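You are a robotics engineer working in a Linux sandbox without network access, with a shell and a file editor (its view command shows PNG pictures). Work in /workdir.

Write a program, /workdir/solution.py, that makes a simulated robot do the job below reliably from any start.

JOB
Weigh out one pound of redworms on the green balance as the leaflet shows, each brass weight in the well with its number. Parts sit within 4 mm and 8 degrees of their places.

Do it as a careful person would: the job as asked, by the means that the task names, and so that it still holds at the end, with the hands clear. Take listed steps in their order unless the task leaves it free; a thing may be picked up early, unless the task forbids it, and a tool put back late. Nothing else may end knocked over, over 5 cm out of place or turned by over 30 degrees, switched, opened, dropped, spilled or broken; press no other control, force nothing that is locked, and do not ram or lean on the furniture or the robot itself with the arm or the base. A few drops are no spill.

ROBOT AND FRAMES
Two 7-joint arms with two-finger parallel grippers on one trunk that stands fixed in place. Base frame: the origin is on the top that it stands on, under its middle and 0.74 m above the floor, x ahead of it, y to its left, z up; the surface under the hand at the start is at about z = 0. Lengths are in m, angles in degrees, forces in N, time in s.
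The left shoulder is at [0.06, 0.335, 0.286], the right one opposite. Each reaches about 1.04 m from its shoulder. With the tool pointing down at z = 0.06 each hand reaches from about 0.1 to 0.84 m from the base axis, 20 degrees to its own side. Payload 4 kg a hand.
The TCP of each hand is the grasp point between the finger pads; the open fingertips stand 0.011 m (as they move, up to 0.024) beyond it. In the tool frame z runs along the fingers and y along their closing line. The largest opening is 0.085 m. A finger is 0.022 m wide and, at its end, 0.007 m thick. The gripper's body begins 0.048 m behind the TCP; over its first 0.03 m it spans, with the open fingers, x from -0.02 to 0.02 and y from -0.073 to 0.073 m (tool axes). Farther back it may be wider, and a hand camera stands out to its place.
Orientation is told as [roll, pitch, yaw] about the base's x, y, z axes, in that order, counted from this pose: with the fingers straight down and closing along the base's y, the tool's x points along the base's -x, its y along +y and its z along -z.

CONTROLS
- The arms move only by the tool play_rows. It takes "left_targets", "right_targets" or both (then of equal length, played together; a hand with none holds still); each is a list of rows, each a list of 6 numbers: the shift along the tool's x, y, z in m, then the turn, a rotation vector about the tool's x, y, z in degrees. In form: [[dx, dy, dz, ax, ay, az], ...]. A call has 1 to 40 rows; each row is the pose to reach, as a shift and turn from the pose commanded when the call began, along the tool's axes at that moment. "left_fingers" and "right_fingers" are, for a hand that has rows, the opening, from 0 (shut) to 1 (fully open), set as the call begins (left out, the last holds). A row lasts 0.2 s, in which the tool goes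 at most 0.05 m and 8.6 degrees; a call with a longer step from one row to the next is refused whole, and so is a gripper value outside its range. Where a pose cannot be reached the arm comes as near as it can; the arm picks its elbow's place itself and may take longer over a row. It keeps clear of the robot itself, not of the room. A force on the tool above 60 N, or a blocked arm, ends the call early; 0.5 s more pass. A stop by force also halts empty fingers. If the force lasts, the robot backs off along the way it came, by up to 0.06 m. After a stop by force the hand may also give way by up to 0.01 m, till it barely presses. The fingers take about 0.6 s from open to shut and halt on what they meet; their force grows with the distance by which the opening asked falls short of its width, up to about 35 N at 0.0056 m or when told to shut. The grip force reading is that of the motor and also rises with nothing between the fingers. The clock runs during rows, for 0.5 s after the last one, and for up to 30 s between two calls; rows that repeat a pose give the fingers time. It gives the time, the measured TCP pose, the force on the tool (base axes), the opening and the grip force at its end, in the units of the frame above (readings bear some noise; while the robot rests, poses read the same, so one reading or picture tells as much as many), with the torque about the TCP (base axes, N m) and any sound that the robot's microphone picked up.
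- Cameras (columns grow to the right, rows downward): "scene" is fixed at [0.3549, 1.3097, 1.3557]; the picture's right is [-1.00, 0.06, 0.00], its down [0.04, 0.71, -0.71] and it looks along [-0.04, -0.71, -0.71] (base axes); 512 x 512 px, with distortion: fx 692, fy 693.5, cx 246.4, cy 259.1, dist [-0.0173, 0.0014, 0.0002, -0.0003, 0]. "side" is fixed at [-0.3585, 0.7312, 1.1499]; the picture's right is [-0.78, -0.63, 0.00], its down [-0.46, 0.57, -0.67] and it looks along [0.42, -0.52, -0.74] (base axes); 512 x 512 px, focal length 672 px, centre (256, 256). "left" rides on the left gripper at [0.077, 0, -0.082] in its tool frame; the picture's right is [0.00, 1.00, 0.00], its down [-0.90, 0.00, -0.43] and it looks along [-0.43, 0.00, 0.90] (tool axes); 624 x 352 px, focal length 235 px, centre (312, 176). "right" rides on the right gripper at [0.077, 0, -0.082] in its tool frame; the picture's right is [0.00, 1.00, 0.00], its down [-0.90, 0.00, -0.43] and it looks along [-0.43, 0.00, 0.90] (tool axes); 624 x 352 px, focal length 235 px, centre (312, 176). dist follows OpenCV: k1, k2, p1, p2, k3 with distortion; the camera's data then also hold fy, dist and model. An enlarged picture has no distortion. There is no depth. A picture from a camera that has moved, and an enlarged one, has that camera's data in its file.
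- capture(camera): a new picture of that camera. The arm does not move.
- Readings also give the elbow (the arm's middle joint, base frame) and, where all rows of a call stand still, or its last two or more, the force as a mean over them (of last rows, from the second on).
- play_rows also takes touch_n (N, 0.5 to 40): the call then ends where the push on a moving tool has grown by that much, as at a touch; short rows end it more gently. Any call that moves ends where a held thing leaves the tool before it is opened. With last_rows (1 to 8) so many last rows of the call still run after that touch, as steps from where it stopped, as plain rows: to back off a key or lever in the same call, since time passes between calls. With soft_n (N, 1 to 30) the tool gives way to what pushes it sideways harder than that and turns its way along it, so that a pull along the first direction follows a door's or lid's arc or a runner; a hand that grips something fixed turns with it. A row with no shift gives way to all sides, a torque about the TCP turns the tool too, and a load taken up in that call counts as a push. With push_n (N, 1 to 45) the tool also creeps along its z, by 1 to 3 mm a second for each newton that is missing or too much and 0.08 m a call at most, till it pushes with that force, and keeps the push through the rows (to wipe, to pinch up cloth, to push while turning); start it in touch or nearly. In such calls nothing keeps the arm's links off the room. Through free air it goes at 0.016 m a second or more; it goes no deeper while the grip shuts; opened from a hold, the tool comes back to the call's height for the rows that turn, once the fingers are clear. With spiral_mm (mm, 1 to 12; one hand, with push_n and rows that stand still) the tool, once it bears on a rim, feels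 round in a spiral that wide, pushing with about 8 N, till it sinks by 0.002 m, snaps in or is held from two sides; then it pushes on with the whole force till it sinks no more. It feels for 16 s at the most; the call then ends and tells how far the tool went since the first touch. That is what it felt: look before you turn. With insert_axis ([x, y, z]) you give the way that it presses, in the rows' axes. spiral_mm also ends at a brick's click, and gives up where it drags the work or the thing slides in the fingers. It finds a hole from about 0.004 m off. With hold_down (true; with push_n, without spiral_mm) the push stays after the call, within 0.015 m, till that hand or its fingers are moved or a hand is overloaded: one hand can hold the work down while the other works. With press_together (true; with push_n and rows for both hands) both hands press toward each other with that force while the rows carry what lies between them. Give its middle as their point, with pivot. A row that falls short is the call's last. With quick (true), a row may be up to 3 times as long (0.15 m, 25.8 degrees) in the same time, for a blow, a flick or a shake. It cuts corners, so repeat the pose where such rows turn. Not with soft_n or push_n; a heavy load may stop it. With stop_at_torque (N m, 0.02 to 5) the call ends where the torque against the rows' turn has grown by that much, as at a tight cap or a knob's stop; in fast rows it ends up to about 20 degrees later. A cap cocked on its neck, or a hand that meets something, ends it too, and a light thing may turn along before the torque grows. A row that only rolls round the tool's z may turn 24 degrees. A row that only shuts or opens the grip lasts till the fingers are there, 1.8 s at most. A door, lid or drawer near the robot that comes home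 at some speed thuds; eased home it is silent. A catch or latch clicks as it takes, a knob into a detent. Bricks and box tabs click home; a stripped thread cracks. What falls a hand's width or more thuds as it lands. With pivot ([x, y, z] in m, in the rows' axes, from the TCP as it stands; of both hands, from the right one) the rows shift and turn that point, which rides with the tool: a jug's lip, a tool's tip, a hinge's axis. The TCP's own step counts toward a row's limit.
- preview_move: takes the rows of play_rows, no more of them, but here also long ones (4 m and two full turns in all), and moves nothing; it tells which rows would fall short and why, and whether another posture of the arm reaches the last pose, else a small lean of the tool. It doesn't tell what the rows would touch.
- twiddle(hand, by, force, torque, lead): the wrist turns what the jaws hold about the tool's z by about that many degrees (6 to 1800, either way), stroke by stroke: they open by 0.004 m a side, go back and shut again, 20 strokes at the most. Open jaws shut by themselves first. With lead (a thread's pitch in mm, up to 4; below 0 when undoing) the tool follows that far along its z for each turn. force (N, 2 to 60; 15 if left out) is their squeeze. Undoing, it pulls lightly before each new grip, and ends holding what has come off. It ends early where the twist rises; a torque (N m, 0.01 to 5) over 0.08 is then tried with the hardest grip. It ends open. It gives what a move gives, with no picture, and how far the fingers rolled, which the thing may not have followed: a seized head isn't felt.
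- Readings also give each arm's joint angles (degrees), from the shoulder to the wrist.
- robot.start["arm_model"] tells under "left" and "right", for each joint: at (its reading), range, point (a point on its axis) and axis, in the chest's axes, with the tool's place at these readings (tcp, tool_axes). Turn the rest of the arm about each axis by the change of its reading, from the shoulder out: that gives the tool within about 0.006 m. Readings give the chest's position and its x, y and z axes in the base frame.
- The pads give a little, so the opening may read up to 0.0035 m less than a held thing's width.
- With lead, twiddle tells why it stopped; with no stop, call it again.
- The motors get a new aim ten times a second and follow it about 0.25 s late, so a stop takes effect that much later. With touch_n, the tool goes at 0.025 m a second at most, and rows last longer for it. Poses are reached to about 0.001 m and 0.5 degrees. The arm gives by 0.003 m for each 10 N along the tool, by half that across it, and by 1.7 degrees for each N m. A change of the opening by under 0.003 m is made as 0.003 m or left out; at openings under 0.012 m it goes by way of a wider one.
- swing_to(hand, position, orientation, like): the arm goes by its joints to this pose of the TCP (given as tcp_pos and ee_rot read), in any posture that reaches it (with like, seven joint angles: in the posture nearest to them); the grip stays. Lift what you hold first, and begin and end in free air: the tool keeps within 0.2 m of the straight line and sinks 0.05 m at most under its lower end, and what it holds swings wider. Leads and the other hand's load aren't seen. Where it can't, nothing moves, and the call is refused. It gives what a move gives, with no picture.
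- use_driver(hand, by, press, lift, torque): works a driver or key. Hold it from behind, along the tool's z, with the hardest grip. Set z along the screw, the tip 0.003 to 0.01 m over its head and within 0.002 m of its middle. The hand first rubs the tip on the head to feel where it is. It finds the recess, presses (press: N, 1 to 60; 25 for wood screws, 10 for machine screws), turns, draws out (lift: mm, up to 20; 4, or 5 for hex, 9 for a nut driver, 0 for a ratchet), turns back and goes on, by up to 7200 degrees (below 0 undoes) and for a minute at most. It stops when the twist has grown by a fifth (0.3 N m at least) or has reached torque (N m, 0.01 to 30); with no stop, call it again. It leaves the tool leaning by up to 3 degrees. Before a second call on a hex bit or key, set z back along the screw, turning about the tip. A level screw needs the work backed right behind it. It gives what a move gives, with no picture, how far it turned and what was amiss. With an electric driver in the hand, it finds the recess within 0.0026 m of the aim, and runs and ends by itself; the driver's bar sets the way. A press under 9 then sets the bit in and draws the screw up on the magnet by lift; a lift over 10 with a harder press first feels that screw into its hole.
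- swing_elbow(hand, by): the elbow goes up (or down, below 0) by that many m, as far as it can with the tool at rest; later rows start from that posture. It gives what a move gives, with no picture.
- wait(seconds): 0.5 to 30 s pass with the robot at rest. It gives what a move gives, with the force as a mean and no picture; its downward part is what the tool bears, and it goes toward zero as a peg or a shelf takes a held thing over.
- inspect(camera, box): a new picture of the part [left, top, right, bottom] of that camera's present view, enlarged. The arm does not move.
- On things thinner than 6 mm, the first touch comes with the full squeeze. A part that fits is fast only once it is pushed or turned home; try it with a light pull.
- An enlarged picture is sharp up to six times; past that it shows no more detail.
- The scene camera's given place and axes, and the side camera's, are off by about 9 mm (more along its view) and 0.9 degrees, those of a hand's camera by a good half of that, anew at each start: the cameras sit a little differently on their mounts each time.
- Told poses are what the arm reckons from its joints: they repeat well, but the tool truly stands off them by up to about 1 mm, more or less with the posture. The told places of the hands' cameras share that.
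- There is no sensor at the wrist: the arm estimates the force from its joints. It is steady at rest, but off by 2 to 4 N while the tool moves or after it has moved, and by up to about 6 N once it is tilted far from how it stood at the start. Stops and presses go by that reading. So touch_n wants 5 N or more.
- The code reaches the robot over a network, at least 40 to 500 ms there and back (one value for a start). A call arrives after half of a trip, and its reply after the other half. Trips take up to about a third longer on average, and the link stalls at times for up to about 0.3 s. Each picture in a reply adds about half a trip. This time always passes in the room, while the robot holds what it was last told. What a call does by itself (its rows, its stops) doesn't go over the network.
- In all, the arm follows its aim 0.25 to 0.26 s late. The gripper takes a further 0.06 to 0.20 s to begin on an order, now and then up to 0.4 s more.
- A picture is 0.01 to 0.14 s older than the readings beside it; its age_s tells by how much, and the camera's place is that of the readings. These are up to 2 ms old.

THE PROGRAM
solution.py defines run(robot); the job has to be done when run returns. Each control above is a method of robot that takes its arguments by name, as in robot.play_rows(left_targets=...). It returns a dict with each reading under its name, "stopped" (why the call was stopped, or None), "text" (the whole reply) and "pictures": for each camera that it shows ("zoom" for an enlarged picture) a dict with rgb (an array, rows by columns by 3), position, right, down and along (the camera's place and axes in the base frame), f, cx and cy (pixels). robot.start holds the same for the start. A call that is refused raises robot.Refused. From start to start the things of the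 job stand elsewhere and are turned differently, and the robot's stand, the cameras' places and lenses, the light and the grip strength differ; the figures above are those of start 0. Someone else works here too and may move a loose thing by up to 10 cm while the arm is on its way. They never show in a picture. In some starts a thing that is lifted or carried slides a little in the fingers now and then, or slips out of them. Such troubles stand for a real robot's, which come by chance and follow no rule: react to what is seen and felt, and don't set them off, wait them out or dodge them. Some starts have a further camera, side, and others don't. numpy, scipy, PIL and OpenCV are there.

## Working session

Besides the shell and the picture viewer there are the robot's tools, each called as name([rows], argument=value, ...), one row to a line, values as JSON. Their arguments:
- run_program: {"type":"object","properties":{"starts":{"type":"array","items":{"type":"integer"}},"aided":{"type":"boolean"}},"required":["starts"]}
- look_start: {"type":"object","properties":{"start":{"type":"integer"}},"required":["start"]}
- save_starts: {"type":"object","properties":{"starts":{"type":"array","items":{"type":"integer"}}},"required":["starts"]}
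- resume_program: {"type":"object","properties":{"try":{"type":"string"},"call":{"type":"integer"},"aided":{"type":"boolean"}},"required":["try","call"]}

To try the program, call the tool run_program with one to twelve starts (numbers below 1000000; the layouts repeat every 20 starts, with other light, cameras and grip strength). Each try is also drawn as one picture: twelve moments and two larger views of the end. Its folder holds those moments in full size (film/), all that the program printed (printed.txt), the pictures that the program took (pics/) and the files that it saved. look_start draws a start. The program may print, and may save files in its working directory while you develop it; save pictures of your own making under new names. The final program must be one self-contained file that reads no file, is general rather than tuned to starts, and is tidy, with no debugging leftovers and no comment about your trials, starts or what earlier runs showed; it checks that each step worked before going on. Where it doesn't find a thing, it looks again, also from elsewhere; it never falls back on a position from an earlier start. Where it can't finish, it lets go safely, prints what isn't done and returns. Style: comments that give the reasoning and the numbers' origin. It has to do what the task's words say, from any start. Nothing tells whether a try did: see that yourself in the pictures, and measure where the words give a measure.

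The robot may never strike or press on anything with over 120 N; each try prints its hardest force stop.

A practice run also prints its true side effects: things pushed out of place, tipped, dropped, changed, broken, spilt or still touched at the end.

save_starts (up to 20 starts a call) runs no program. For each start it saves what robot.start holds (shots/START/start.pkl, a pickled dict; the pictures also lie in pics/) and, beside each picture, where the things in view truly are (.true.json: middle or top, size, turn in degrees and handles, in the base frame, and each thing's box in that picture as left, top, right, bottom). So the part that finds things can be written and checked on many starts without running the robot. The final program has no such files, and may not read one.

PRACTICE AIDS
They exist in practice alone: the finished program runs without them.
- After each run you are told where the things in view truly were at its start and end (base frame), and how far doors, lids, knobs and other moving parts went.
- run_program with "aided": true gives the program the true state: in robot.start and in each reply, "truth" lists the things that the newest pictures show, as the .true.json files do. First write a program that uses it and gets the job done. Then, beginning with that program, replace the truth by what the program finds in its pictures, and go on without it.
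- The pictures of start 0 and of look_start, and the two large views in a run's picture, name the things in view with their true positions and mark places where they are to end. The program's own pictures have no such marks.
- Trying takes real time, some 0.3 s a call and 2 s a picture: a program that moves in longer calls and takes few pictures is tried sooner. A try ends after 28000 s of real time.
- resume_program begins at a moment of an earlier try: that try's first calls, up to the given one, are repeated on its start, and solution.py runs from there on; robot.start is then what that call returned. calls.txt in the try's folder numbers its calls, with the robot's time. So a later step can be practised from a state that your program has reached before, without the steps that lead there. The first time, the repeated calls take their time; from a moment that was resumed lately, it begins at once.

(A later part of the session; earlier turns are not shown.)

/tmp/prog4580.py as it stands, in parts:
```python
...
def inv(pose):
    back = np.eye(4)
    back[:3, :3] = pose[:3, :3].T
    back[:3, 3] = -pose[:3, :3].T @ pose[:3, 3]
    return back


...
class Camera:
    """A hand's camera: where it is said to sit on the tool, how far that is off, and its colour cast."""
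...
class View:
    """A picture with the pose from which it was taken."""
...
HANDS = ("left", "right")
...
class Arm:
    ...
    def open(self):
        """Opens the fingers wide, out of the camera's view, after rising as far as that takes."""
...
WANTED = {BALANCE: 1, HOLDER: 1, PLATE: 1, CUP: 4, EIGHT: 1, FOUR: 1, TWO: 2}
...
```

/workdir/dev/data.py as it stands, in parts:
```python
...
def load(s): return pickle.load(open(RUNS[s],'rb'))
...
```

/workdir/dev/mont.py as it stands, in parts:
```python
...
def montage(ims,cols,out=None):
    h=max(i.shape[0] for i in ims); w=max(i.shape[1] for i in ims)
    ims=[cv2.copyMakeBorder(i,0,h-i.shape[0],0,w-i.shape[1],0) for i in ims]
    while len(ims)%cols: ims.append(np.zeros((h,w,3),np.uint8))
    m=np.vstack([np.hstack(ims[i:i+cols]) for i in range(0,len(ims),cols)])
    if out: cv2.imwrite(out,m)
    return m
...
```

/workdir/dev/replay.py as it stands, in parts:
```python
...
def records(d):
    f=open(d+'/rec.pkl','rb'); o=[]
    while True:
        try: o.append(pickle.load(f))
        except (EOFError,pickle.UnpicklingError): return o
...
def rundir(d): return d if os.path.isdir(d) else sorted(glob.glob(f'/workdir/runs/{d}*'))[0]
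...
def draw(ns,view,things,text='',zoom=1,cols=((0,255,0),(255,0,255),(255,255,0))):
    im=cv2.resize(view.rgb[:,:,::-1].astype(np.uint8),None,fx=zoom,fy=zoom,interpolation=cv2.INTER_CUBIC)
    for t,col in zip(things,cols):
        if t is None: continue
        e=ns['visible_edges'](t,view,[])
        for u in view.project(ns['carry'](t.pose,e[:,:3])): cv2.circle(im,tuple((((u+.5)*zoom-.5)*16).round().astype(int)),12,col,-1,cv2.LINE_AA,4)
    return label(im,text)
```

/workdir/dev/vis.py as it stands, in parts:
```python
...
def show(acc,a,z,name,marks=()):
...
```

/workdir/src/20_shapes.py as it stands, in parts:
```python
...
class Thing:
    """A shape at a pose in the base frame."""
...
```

```bash
cd /workdir; cut -c1-205 runs/009_start10/diag.txt | tail -62; cat > dev/show.py <<'EOF'
# show.py RUN cols n...: the fits made at those call numbers, drawn on their pictures (green: fit, magenta: expected)
import sys; sys.path.insert(0,'/workdir/dev')
from state import *
def loadfits(run):
    d=rundir(run); L=records(d); F=pickle.load(open(d+'/fits.pkl','rb')); cams={h:Camera(L[0],h) for h in HANDS}
    for h,(e,c) in F['cams'].items(): cams[h].error,cams[h].cast=e,c
    shapes={s.name:s for s in WANTED}
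    def view(v):
        w=View(cams[v['hand']],list(L[v['n']][2]['pictures'].values())[0],v['width']); w.error=inv(w.pose)@v['pose']; w.n=v['n']; w.truth=L[v['n']][2].get('truth'); return w
    return [(n,views,shapes[name],pose,pre) for n,views,name,pose,pre in F['fits']],view,F
if __name__=='__main__':
    fits,view,F=loadfits(sys.argv[1]); ims=[]
    for n,views,shape,pose,pre in fits:
        if str(n) in sys.argv[3:]:
            for v in views: ims.append(draw(globals(),view(v),[Thing(shape,pose)],f"{n}:{v['n']} {shape.name[:8]}",float(os.environ.get('Z',1))))
    montage(ims,int(sys.argv[2]),'/workdir/v/m.png')
EOF
Z=1.5 python dev/show.py 009_start11 2 96 119
```

```text
[371 1003.8s]    rows right 5 {'right_fingers': 0.765} tcp (133.5,-196.3,101.6) F [0.3, 1.8, 1.8] w 0.0653 g 0.1
[372 1007.4s]    rows right 7 {'touch_n': 7} tcp (128.7,-231.1,39.1) F [0.9, 2.2, 2.1] w 0.0653 g 0.0
[373 1009.5s]    rows right 5 {'right_fingers': 0.0} tcp (128.7,-231.0,39.5) F [1.1, 1.5, 1.4] w 0.0512 g 39.7
[374 1012.4s]    rows right 11 {} tcp (131.2,-193.1,113.6) F [0.8, 0.4, 0.2] w 0.0512 g 39.2
[375 1012.4s] refit ok  0.83 cup of re at(116.8,-202.4,99.8) tilt 86.0 yaw 32.6 moved(0.0,0.2,0.7) 0.7deg views [375] | err(-1.2,0.6,-0.2) true tilt 87 yaw -95.0
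[375 1012.4s] gauge slid (-0.0,0.2,-0.7) [-0.5 -0.4  0.3] lag (-0.8,1.0,0.0)
[380 1021.2s] refit ok  0.83 cup of re at(440.9,-240.1,115.3) tilt 87.4 yaw -73.8 moved(0.3,-0.6,0.8) 1.8deg views [380] | err(1.9,1.9,1.3) true tilt 87 yaw 146.0
[380 1021.2s] gauge slid (0.3,0.0,-1.0) [ 0.   1.8 -0.1] lag (0.7,0.6,-0.2)
[381 1025.9s] STOPPED play_rows stopped in row 8 (right hand): the force on the tool changed by as much as was asked; the commanded pose now lies on the row's line, as far along as the tool got
[381 1025.9s]    rows right 8 {'touch_n': 7} tcp (439.4,-258.3,48.5) F [0.3, -0.5, -1.8] w 0.0512 g 40.1
[382 1028.0s]    rows right 5 {'right_fingers': 0.685} tcp (439.1,-258.2,48.2) F [0.3, -0.6, -0.6] w 0.0579 g 0.0
[383 1030.5s]    rows right 9 {} tcp (469.5,-281.6,108.2) F [-1.6, 1.0, -0.2] w 0.0579 g 0.1
[384 1032.4s]    rows right 5 {'right_fingers': 1.0} tcp (468.8,-280.7,107.8) F [-1.3, 0.6, 0.3] w 0.0851 g 0.0
[385 1032.4s] refit ok  0.84 cup of re at(439.5,-239.4,34.8) tilt 87.8 yaw -73.3 moved(0.1,0.6,-1.8) 1.9deg views [385] | err(1.5,2.6,-0.2) true tilt 87 yaw 145.0
[385 1032.4s] PLAN (10s) right cup of re at(439.5,-239.4,35.5) tilt 87.8 yaw -117.7 cost 3.36 hold lean 45 z 59 w 55 open 69 final False goal(440.0,-240.0,9.0)
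[389 1049.0s] refit ok  0.78 cup of re at(439.6,-241.4,33.3) tilt 87.1 yaw -107.6 moved(0.2,-2.0,-2.2) 0.9deg views [389] | err(1.6,0.6,-1.7) true tilt 87 yaw 145.0
[390 1053.1s]    rows right 5 {'right_fingers': 0.812} tcp (473.4,-174.8,94.0) F [0.1, 1.8, 1.6] w 0.0691 g 0.2
[391 1056.7s]    rows right 8 {'touch_n': 7} tcp (449.6,-219.5,40.2) F [1.2, 2.1, -0.1] w 0.0691 g 0.2
[392 1058.7s]    rows right 5 {'right_fingers': 0.0} tcp (449.9,-219.2,40.7) F [0.8, 2.4, -0.3] w 0.0547 g 40.0
[393 1061.6s]    rows right 11 {} tcp (471.9,-177.8,107.6) F [0.4, 0.4, -1.0] w 0.0547 g 39.6
[394 1061.6s] refit ok  0.82 cup of re at(461.8,-199.3,101.1) tilt 86.2 yaw -113.4 moved(0.4,1.1,0.5) 1.0deg views [394] | err(1.8,1.7,-0.9) true tilt 86 yaw 145.0
[394 1061.6s] gauge slid (-0.5,0.1,-1.1) [-0.1 -1.   0.1] lag (-0.4,0.7,0.6)
[398 1075.2s] refit ok  0.87 cup of re at(421.1,-159.1,122.3) tilt 0.3 yaw 60.0 moved(0.1,0.1,0.1) 0.4deg views [398] | err(0.1,-0.1,1.3) true tilt 0 yaw -93.0
[398 1075.2s] gauge slid (0.1,0.0,-0.2) [ 0.1 -0.4 -0. ] lag (-0.8,-0.5,0.3)
[399 1079.6s]    rows right 8 {'touch_n': 7} tcp (421.7,-155.6,67.3) F [0.3, 2.9, 5.8] w 0.0547 g 39.2
[400 1082.1s]    rows right 5 {'right_fingers': 0.729} tcp (421.6,-155.7,67.4) F [0.8, 3.0, 1.1] w 0.0624 g 0.1
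[401 1084.6s]    rows right 9 {} tcp (444.9,-113.8,115.8) F [1.1, 1.6, -0.7] w 0.0624 g 0.1
[402 1086.6s]    rows right 5 {'right_fingers': 1.0} tcp (445.9,-113.8,115.9) F [-0.1, 1.6, 0.2] w 0.0851 g 0.0
[403 1086.6s] refit ok  0.80 cup of re at(420.3,-158.3,42.1) tilt 0.6 yaw 59.9 moved(1.0,1.9,1.1) 0.5deg views [403] | err(1.3,1.7,1.1) true tilt 0 yaw -93.0
[403 1086.6s] PLAN (0s) right cup of re at(420.0,-158.5,42.6) tilt 0.0 yaw 59.9 cost 0.66 hold lean 0 z 58 w 55 open 69 final True goal(447.6,101.2,96.2)
[405 1092.2s] refit ok  0.97 cup of re at(420.7,-158.6,43.4) tilt 0.4 yaw 59.8 moved(0.6,-0.2,0.8) 0.4deg views [405] | err(1.7,1.4,2.4) true tilt 0 yaw -93.0
[406 1094.8s]    rows right 5 {'right_fingers': 0.812} tcp (419.7,-158.8,136.3) F [-0.8, 0.3, 0.5] w 0.0691 g 0.0
[407 1098.2s]    rows right 7 {'touch_n': 7} tcp (419.2,-160.1,67.6) F [-1.5, -0.6, 2.3] w 0.0691 g 0.1
[408 1100.2s]    rows right 5 {'right_fingers': 0.0} tcp (419.1,-160.0,68.0) F [-1.9, -0.3, 2.3] w 0.0547 g 39.6
[409 1103.1s]    rows right 11 {} tcp (418.7,-159.9,153.0) F [0.2, 0.0, -1.5] w 0.0547 g 39.1
[410 1103.1s] refit ok  0.85 cup of re at(419.7,-158.8,127.9) tilt 0.0 yaw 60.0 moved(0.2,-0.4,-0.9) 0.6deg views [410] | err(0.7,1.2,1.9) true tilt 0 yaw -93.0
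[410 1103.1s] gauge slid (-0.2,0.4,0.9) [-0.3 -0.4 -0.3] lag (-1.0,0.6,0.3)
[414 1111.8s] refit ok  0.78 cup of re at(448.8,102.0,208.9) tilt 0.5 yaw 11.9 moved(-0.9,-0.2,-0.6) 0.6deg views [414] | err(0.8,1.0,1.9) true tilt 0 yaw -141.0
[414 1111.8s] gauge slid (-0.9,0.2,0.6) [0.6 0.2 0.3] lag (-1.9,1.0,-0.3)
[415 1111.8s] refit ok  0.89 white cup at(402.7,103.5,111.4) tilt 0.0 yaw 42.1 moved(0.3,0.1,0.1) 0.0deg views [415] | err(0.7,0.5,1.4) true tilt 0 yaw 132.0
[416 1116.8s]    rows right 6 {'touch_n': 7} tcp (447.0,101.3,169.7) F [-1.6, -0.7, 1.2] w 0.0547 g 39.9
[417 1116.8s] refit ok  0.69 cup of re at(447.8,101.3,144.5) tilt 0.3 yaw 11.8 moved(0.3,-0.2,0.3) 0.2deg views [417] | err(0.8,0.3,1.5) true tilt 0 yaw -141.0
[417 1116.8s] gauge slid (0.3,0.1,-0.3) [0.  0.  0.2] lag (-1.1,1.2,-0.1)
[418 1116.8s] refit ok  0.92 white cup at(402.3,103.4,111.5) tilt 0.1 yaw 42.2 moved(-0.4,-0.1,0.1) 0.1deg views [418] | err(0.3,0.4,1.5) true tilt 0 yaw 132.0
[419 1120.8s]    rows right 8 {'touch_n': 10} tcp (447.5,101.2,149.6) F [0.5, 0.1, 2.8] w 0.0547 g 40.0
[420 1122.3s]    rows right 4 {} tcp (447.0,100.8,154.8) F [0.0, 0.6, -0.1] w 0.0547 g 39.6
[421 1124.4s]    rows right 5 {'right_fingers': 0.729} tcp (447.1,100.9,155.0) F [-0.1, 0.5, 1.0] w 0.0624 g 0.0
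[422 1126.9s]    rows right 9 {} tcp (447.3,101.3,225.6) F [-1.7, -0.2, 0.7] w 0.0624 g 0.1
[423 1129.0s]    rows right 5 {'right_fingers': 1.0} tcp (447.2,101.3,225.4) F [-1.7, -0.1, 0.5] w 0.0851 g 0.0
[424 1129.0s] refit ok  0.87 white cup at(402.5,103.4,108.1) tilt 0.2 yaw 42.1 moved(0.2,0.0,-3.4) 0.2deg views [424] | err(0.5,0.4,1.1) true tilt 0 yaw 132.0
[425 1129.0s] refit ok  0.98 cup of re at(448.8,101.5,126.4) tilt 0.2 yaw 42.1 moved(0.8,0.2,-0.4) 0.2deg views [425] | err(1.8,0.5,2.4) true tilt 0 yaw -140.0
[429 1142.9s] refit ok  0.90 black wei at(274.6,-10.3,106.9) tilt 0.2 yaw 41.5 moved(0.2,0.2,2.6) 0.1deg views [427, 429] | err(0.6,-0.3,-0.1) true tilt 0 yaw 41.0
[429 1142.9s] refit ok  0.76 8 oz weig at(229.9,-7.4,112.8) tilt 0.4 yaw 41.5 moved(0.2,-0.2,-0.5) 0.4deg views [427, 429] | err(0.9,0.6,-1.2) true tilt 0 yaw 42.0
[429 1142.9s] refit ok  0.80 4 oz weig at(278.1,34.9,108.9) tilt 0.8 yaw 41.5 moved(0.7,-0.1,-0.9) 0.8deg views [427, 429] | err(1.1,-0.1,-1.1) true tilt 0 yaw 40.0
[429 1142.9s] refit ok  0.81 2 oz weig at(272.2,-55.3,106.5) tilt 0.6 yaw 41.5 moved(0.3,0.0,-0.1) 0.6deg views [427, 429] | err(0.2,0.7,-0.5) true tilt 0 yaw 42.0
[429 1142.9s] refit ok  0.82 2 oz weig at(320.2,-12.9,106.6) tilt 0.4 yaw 41.5 moved(0.4,-0.1,0.0) 0.4deg views [427, 429] | err(0.2,1.1,-0.4) true tilt 0 yaw -30.0
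[435 1176.6s] refit ok  0.96 white cup at(402.2,103.2,107.5) tilt 0.1 yaw 42.1 moved(-0.4,-0.3,-0.5) 0.1deg views [433, 435] | err(0.2,0.2,0.5) true tilt 0 yaw 132.0
[435 1176.6s] refit ok  0.83 cup of re at(357.0,105.6,126.3) tilt 0.6 yaw 42.1 moved(-0.3,-0.0,0.1) 0.6deg views [433, 435] | err(-0.0,0.6,2.3) true tilt 0 yaw 26.0
[435 1176.6s] refit ok  0.87 cup of re at(404.3,148.8,126.1) tilt 0.1 yaw 42.1 moved(-0.4,0.3,0.0) 0.1deg views [433, 435] | err(0.3,-0.2,2.1) true tilt 0 yaw 19.0
[435 1176.6s] refit ok  0.88 cup of re at(399.8,58.0,130.1) tilt 10.5 yaw 42.1 moved(-0.4,-0.1,4.0) 10.5deg views [433, 435] | err(-0.2,1.0,2.1) true tilt 11 yaw -90.0
[440 1192.1s] refit ok  0.59 cup of re at(398.9,57.7,128.7) tilt 3.6 yaw 42.1 moved(-1.3,-0.4,2.5) 3.6deg views [438, 440] | err(-1.1,0.7,0.7) true tilt 11 yaw -90.0
[440 1192.1s] refit ok  0.85 cup of re at(446.9,101.7,126.6) tilt 0.1 yaw 42.1 moved(-0.7,0.6,0.4) 0.1deg views [433, 435] | err(-0.1,0.7,2.6) true tilt 0 yaw -140.0
```

View /workdir/v/m.png

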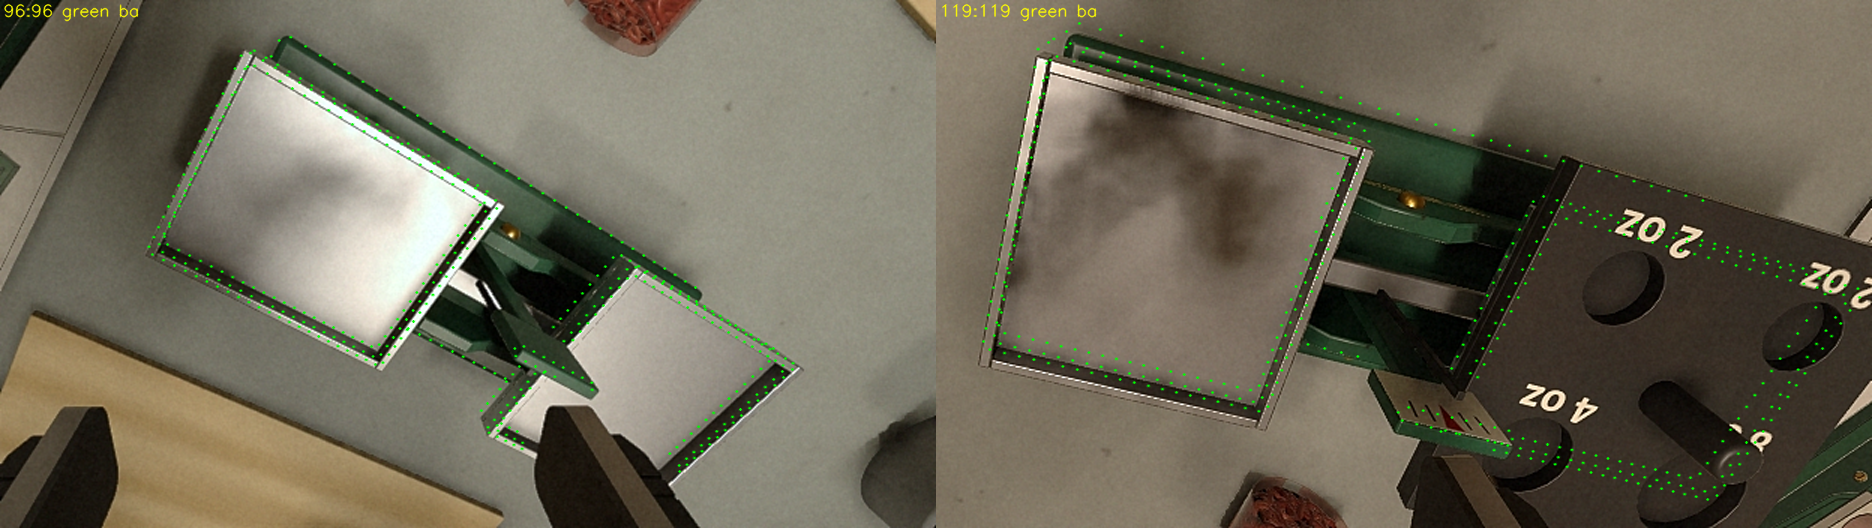

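```bash
cd /workdir; ls; wc -l src/*.py; ls runs | tail -40
```

```text
build.sh
dev
pics
runs
shots
solution.py
src
start0
v
    11 src/00_head.py
   118 src/10_geometry.py
   239 src/20_shapes.py
   132 src/30_camera.py
   112 src/40_kinematics.py
   126 src/45_room.py
   248 src/50_arm.py
    48 src/55_look.py
   153 src/60_fit.py
   162 src/65_search.py
   222 src/70_scene.py
   226 src/75_plan.py
   163 src/80_handle.py
    67 src/90_job.py
  2027 total
002_start8
003_start13
004_start7
005_start0
005_start14
006_start10
006_start11
006_start12
006_start16
006_start17
006_start18
006_start3
006_start4
006_start6
006_start9
007_start13
007_start15
007_start7
008_start14
008_start15
008_start16
008_start4
009_start0
009_start1
009_start10
009_start11
009_start12
009_start18
009_start2
009_start3
009_start5
009_start6
009_start8
009_start9
```

```bash
cd /workdir; cat src/00_head.py src/10_geometry.py src/20_shapes.py
```

```text
from collections import namedtuple
from contextlib import suppress
from functools import lru_cache
from itertools import product
from operator import itemgetter

import cv2
import numpy as np
from scipy.linalg import block_diag
from scipy.spatial.transform import Rotation

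# ----------------------------------------------------------------------------
# Rigid motions and convex solids
# ----------------------------------------------------------------------------
X, Y, Z = np.eye(3)


def rigid(shift=(0, 0, 0), turn=(0, 0, 0)):
    """Pose from a shift and a rotation vector in radians."""
    pose = np.eye(4)
    pose[:3, :3] = cv2.Rodrigues(np.asarray(turn, float))[0]
    pose[:3, 3] = shift
    return pose


def spin(axis, degrees):
    return rigid(turn=np.asarray(axis) * np.radians(degrees))


def inv(pose):
    back = np.eye(4)
    back[:3, :3] = pose[:3, :3].T
    back[:3, 3] = -pose[:3, :3].T @ pose[:3, 3]
    return back


def carry(pose, points):
    """Points given in a pose's frame, told in the frame that holds the pose."""
    return np.asarray(points) @ pose[:3, :3].T + pose[:3, 3]


def twist(pose):
    """The reverse of rigid(), as one vector of six."""
    return np.r_[pose[:3, 3], Rotation.from_matrix(pose[:3, :3]).as_rotvec()]


def unit(v):
    return v / np.maximum(np.linalg.norm(v, axis=-1, keepdims=True), 1e-12)


def angle(a, b):
    return np.degrees(np.arccos(np.clip(unit(a) @ unit(b), -1, 1)))


def tilt(pose):
    return angle(pose[:3, 2], Z)


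def heading(pose):
    return np.degrees(np.arctan2(pose[1, 0], pose[0, 0]))


def aligned(a, b):
    """The least turn that takes direction a to direction b."""
    axis = np.cross(a, b)
    if np.linalg.norm(axis) < 1e-9:
        axis = np.cross(a, X if abs(a[0]) < 0.9 else Y)
    return spin(unit(axis), angle(a, b))


def turned_about(pose, point, turn):
    return rigid(point) @ turn @ rigid(-np.asarray(point)) @ pose


def shifted(poses, back=0.0, up=0.0):
    """Tool poses drawn back along their own z and raised."""
    out = np.array(poses)
    out[..., :3, 3] += up * Z - back * out[..., :3, 2]
    return out


def blend(a, b, share):
    step = twist(inv(a) @ b) * share
    return a @ rigid(step[:3], step[3:])


# A convex solid is an array of planes (nx, ny, nz, d), inside where all n.p < d.
def box(x, y, z):
    return np.array([[-1, 0, 0, -x[0]], [1, 0, 0, x[1]], [0, -1, 0, -y[0]],
                     [0, 1, 0, y[1]], [0, 0, -1, -z[0]], [0, 0, 1, z[1]]], float)


def cone(z0, r0, z1, r1, x=0.0, y=0.0, sides=20):
    a = np.arange(sides) * 2 * np.pi / sides
    n = unit(np.c_[np.cos(a), np.sin(a), np.full(sides, (r0 - r1) / (z1 - z0))])
    on = np.c_[x + r0 * np.cos(a), y + r0 * np.sin(a), np.full(sides, z0)]
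    planes = np.r_[np.c_[n, (n * on).sum(1)], [[0, 0, -1, -z0], [0, 0, 1, z1]]]
    # A flat cone has a sharp rim, beside which distance() would err far low; an upright wall blunts it.
    wide = max(r0, r1)
    return np.r_[planes, cone(z0, wide, z1, wide, x, y, sides)] if 2 * abs(r0 - r1) > z1 - z0 else planes


def placed(solid, pose):
    n = solid[:, :3] @ pose[:3, :3].T
    return np.c_[n, solid[:, 3] + n @ pose[:3, 3]]


def distance(solid, points):
    """How far points lie outside a solid. It errs low at corners, the safe side."""
    return (points @ solid[:, :3].T - solid[:, 3]).max(-1)


def hidden(solids, eye, points, slack=0.0005):
    """Which points the solids, shrunk by slack, hide from the eye."""
    out = np.zeros(len(points), bool)
    if len(points) == 0:
        return out
    middle = points.mean(0)
    rays, radius = (points - eye).T, np.linalg.norm(points - middle, axis=1).max()
    for solid in solids:
        room = solid[:, 3] - slack - solid[:, :3] @ eye
        if np.maximum(room, room - solid[:, :3] @ (middle - eye) + radius).min() < 0:
            continue  # the eye and all the points lie outside one and the same face
        rate = solid[:, :3] @ rays + 1e-15
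        t = room[:, None] / rate
        out |= np.where(rate < 0, t, 0).max(0, initial=0) < np.where(rate < 0, 1, t).min(0, initial=1)
    return out


# ----------------------------------------------------------------------------
# The things of the job. Each frame has its origin in the middle of the foot,
# z up. Sizes are the parts' own, measured in enlarged pictures.
# ----------------------------------------------------------------------------
def line(a, b, step):
    """Points along an edge, each with its direction: rows of six."""
    a, b = np.array(a, float), np.array(b, float)
    n = max(1, round(np.linalg.norm(b - a) / step))
    return np.c_[a + (np.arange(n)[:, None] + 0.5) / n * (b - a), np.tile(unit(b - a), (n, 1))]


def loop(corners, step):
    return np.concatenate([line(a, b, step) for a, b in zip(corners, np.roll(corners, 1, 0))])


def oblong(hx, hy, z, step, x=0.0):
    return loop([(x - hx, -hy, z), (x + hx, -hy, z), (x + hx, hy, z), (x - hx, hy, z)], step)


def ring(r, z, step, x=0.0, y=0.0):
    a = np.linspace(0, 2 * np.pi, max(8, round(2 * np.pi * r / step)), endpoint=False)
    return np.c_[x + r * np.cos(a), y + r * np.sin(a), z + 0 * a, -np.sin(a), np.cos(a), 0 * a]


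def flanks(eye, z0, r0, z1, r1, step):
    """The two lines along which the eye grazes a cone."""
    r = r0 + (r1 - r0) * (eye[2] - z0) / (z1 - z0)
    half = np.arccos(np.clip(r / max(np.hypot(*eye[:2]), 1e-9), -1, 1))
    return np.concatenate([
        line((r0 * np.cos(a), r0 * np.sin(a), z0), (r1 * np.cos(a), r1 * np.sin(a), z1), step)
        for a in np.arctan2(eye[1], eye[0]) + np.array([-half, half])])


class Shape:
    """solids: what it fills. shell: points on its outside. edges(eye): what a picture shows.

    grips: the round stretches that fingers can take, as (z from, z to, diameter).
    face: the plane, as a pose, whose edges are searched for in the first pictures.
    gaudy: those of its solids that could be taken for brass or worms.
    turns: the turns about z, in degrees, after which it is the same thing in the same place.
    """
    round = clear = False
    grips = gaudy = ()
    turns = (0,)

    def finish(self, shell):
        self.shell = np.concatenate(shell)[:, :3]
        self.middle = (self.shell.min(0) + self.shell.max(0)) / 2
        self.radius = np.linalg.norm(self.shell - self.middle, axis=1).max()

    def edges(self, eye):
        return self.creases


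class Round(Shape):
    """A solid of revolution: a stack of cones (z0, r0, z1, r1)."""
    round, turns = True, range(0, 360, 15)

    def __init__(self, name, colour, stack, rings, grips, step, coloured=None):
        self.name, self.colour, self.stack, self.grips, self.step = name, colour, stack, grips, step
        self.solids = self.gaudy = [cone(*part, sides=24) for part in stack]
        self.creases = np.concatenate([ring(r, z, step) for z, r in rings])
        self.coloured = [np.array([ring(r0, z0, r0 / 3), ring(r1, z1, r1 / 3)])[..., :3]
                         for z0, r0, z1, r1 in coloured or stack]
        self.finish([ring(r0 + (r1 - r0) * t, z0 + (z1 - z0) * t, r0 / 2)
                     for z0, r0, z1, r1 in stack for t in np.linspace(0, 1, 2 + int((z1 - z0) / 0.012))])

    def edges(self, eye):
        return np.concatenate([self.creases] + [flanks(eye, *part, self.step) for part in self.stack])


def weight(ounces, r, h):
    """A body of radius r and height h under the neck and knob that all weights share."""
    neck, knob, bevel, top = 0.0047, 0.00793, 0.001, h + 0.018
    stack = [(0, r - bevel, bevel, r), (bevel, r, h, r), (h, r, h + 0.003, neck), (h + 0.003, neck, h + 0.009, neck),
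             (h + 0.009, knob, top - bevel, knob), (top - bevel, knob, top, knob - bevel)]
    rings = [(0, r - bevel), (bevel, r), (h, r), (h + 0.009, knob), (top - bevel, knob), (top, knob - bevel)]
    return Round(f"{ounces} oz weight", "brass", stack, rings,
                 [(bevel, h, 2 * r), (h + 0.009, top - bevel, 2 * knob)], 0.001)


EIGHT, FOUR, TWO = weight(8, 0.01746, 0.0248), weight(4, 0.01389, 0.0177), weight(2, 0.01087, 0.0114)
WEIGHTS = (EIGHT, FOUR, TWO)


class Cup(Round):
    """An open cup with a clear wall, full of worms."""
    clear = True
    FOOT, RIM, HEIGHT = 0.0236, 0.0278, 0.0672

    def __init__(self):
        super().__init__("cup of redworms", "red", [(0, self.FOOT, self.HEIGHT, self.RIM)],
                         [(0, self.FOOT), (self.HEIGHT, self.RIM)], [(0.015, 0.064, 0.055), (0.002, 0.028, 0.051)],
                         0.002, coloured=[(0.002, 0.022, 0.061, 0.025)])

    def facing(self, eye, points):
        """How squarely the eye sees the wall's outside at these points; below 0 it is turned away."""
        outward = np.c_[unit(points[:, :2]), np.full(len(points), (self.FOOT - self.RIM) / self.HEIGHT)]
        return (unit(eye - points) * outward).sum(1)

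    def edges(self, eye):
        """Within the outline only the near rim shows, and only where the wall is seen aslant and looks milky."""
        z, facing = self.creases[:, 2], self.facing(eye, self.creases[:, :3])
        unseen = np.where(z > 0, (eye[2] > z) & (facing > 0.75), (eye[2] < z) & (facing > 0))
        return np.r_[self.creases[~unseen], flanks(eye, *self.stack[0], self.step)]

    def near_rim(self, eye, points):
        return (points[:, 2] == self.HEIGHT) & (eye[2] > self.HEIGHT) & (self.facing(eye, points) > 0.1)


CUP = Cup()


class Tray(Shape):
    """A square slab with four wells, a post to lift it by and a foot that fits its pan."""
    HALF, UNDER, FLOOR, TOP, PITCH = 0.064, 0.012, 0.016, 0.024, 0.032
    POST = (TOP, 0.007, 0.062, 0.007)
    grips = [(TOP, 0.062, 0.014)]

    def __init__(self, name, colour, foot, wells, turns):
        self.name, self.colour, self.tint, self.turns = name, colour, colour, turns
        self.face = rigid(self.TOP * Z)
        self.wells = [(i * self.PITCH, j * self.PITCH, r) for i, j, r in wells]
        side = (-self.HALF, self.HALF)
        self.solids = [box(side, side, (self.UNDER, self.TOP)), cone(*self.POST),
                       box((-foot[0], foot[0]), (-foot[1], foot[1]), (0, self.UNDER))]
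        self.creases = np.concatenate(
            [oblong(self.HALF, self.HALF, self.TOP, 0.003), oblong(self.HALF, self.HALF, self.UNDER, 0.006),
             ring(0.0065, 0.0617, 0.003)] + [ring(r, self.TOP, 0.003, x, y) for x, y, r in self.wells])
        self.finish([oblong(self.HALF, self.HALF, z, 0.012) for z in (self.UNDER, self.TOP)]
                    + [oblong(*foot, 0, 0.015), ring(0.007, 0.062, 0.01)])

    def edges(self, eye):
        return np.concatenate([self.creases, flanks(eye, *self.POST, 0.004)])

    def seat(self, x, y):
        return rigid((x, y, self.FLOOR))


# Seen from the dial's face, as in the leaflet: 8 oz back left, 4 oz back right, 2 oz in front.
PLATE = Tray("black weight plate", "black", (0.0517, 0.0397),
             [(-1, 1, 0.01875), (1, 1, 0.01525), (-1, -1, 0.0123), (1, -1, 0.0123)], (0,))
HOLDER = Tray("white cup holder", "white", (0.0457, 0.0457),
              [(-1, 1, 0.0257), (1, 1, 0.0257), (-1, -1, 0.0257), (1, -1, 0.0257)], (0, 90, 180, 270))


class Balance(Shape):
    """x runs from the left pan to the right one; the dial faces -y. lean is the right pan's rise."""
    name, colour, tint = "green balance", "green", "white"
    ARM, FLOOR, RIM, UNDER, WALL = 0.085, 0.077, 0.0853, 0.073, 0.0031
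    TRAVEL = 0.003  # the beam stops at 2 degrees
    LOWEST = 0.0733  # a tray's foot in a pan that is down on its stop
    PANS = {-1: (0.0532, 0.0412), 1: (0.0472, 0.0472)}  # inner half sizes

    def __init__(self, lean=0.0):
        self.lean, self.face = lean, rigid(self.RIM * Z)
        self.solids = [box((-0.135, 0.135), (-0.052, 0.052), (0, 0.013)),
                       box((-0.11, 0.11), (-0.028, 0.028), (0.013, 0.035)),
                       box((-0.02, 0.02), (-0.028, 0.028), (0.035, 0.058)),
                       box((-0.005, 0.005), (0.005, 0.015), (0.058, 0.107)),
                       box((-0.017, 0.017), (0.0098, 0.0142), (0.107, 0.138))]
        self.gaudy = [box((-0.05, 0.05), (-0.034, 0.034), (0.013, 0.056)), self.solids[-1]]  # pins, nameplate, dial
        creases = [oblong(0.1348, 0.0518, 0.0125, 0.008), oblong(0.1342, 0.0512, 0, 0.012),
                   oblong(0.017, 0.0022, 0.138, 0.004) + [0, 0.012, 0, 0, 0, 0]]
        for side, (ix, iy) in self.PANS.items():
            x, up, ox, oy = side * self.ARM, side * lean, ix + self.WALL, iy + self.WALL
            tall = (self.UNDER + up, self.RIM + up)
            self.solids += [box((x - ox, x + ox), (-oy, oy), (tall[0], self.FLOOR + up))]
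            self.solids += [box((x - ox, x + ox), y, tall) for y in ((-oy, -iy), (iy, oy))]
            self.solids += [box(s, (-oy, oy), tall) for s in ((x - ox, x - ix), (x + ix, x + ox))]
            creases += [oblong(ix, iy, self.RIM + up, 0.005, x), oblong(ix, iy, self.FLOOR + up, 0.005, x),
                        oblong(ox, oy, self.RIM + up, 0.005, x), oblong(ox, oy, self.UNDER + up, 0.005, x)]
        self.creases = np.concatenate(creases)
        self.finish([self.creases[::5]])

    def seat(self, x, y):
        return rigid((x, y, self.FLOOR + np.sign(x) * self.lean))


class Board(Shape):
    name, colour, tint = "board", "wood", "wood"
    HALF, THICK = (0.17, 0.1425), 0.009

    def __init__(self):
        hx, hy = self.HALF
        self.face = rigid(self.THICK * Z)
        self.solids = [box((-hx, hx), (-hy, hy), (0, self.THICK))]
        self.creases = oblong(hx, hy, self.THICK, 0.008)
        self.finish([self.creases[::4]])


class Leaflet(Shape):
    """A card that leans back on its stand. Its frame lies as the base's; it faces -x."""
    name, colour, tint = "leaflet", "white", "white"
    FOOT, HEAD, HALF = np.array([-0.0965, 0, 0]), np.array([0.055, 0, 0.265]), 0.21

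    def __init__(self):
        front = unit(np.cross(self.HEAD - self.FOOT, Y))
        self.face = rigid((self.FOOT + self.HEAD) / 2) @ aligned(Z, front)
        self.solids = [np.r_[box((-0.0965, 0.0965), (-self.HALF, self.HALF), (0, 0.265)),
                             [np.r_[front, front @ self.FOOT]]]]
        self.gaudy, wide = self.solids, self.HALF * Y
        self.creases = loop([self.FOOT - wide, self.FOOT + wide, self.HEAD + wide, self.HEAD - wide], 0.008)
        self.finish([self.creases[::4], oblong(0.0965, self.HALF, 0, 0.05)])


class Floor(Shape):
    """What shows past the bench's left end and near edge, in the leaflet's frame. Parts of it are yellowish."""
    name = "floor"

    def __init__(self):
        far, below = (-3, 3), (-0.1, -0.04)
        self.solids = self.gaudy = [box(far, (0.7, 3), below), box((-3, -0.7), far, below)]
        self.finish([oblong(3, 3, -0.1, 1)])


BOARD, LEAFLET, FLOOR = Board(), Leaflet(), Floor()
BALANCE, *TIPPED = [Balance(lean * Balance.TRAVEL) for lean in (0, -1, 1)]


class Thing:
    """A shape at a pose in the base frame."""

    def __init__(self, shape, pose):
        self.shape, self.pose = shape, pose

    @property
    def middle(self):
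        return carry(self.pose, self.shape.middle)

    @property
    def shell(self):
        return carry(self.pose, self.shape.shell)

    @property
    def solids(self):
        return [placed(solid, self.pose) for solid in self.shape.solids]
```

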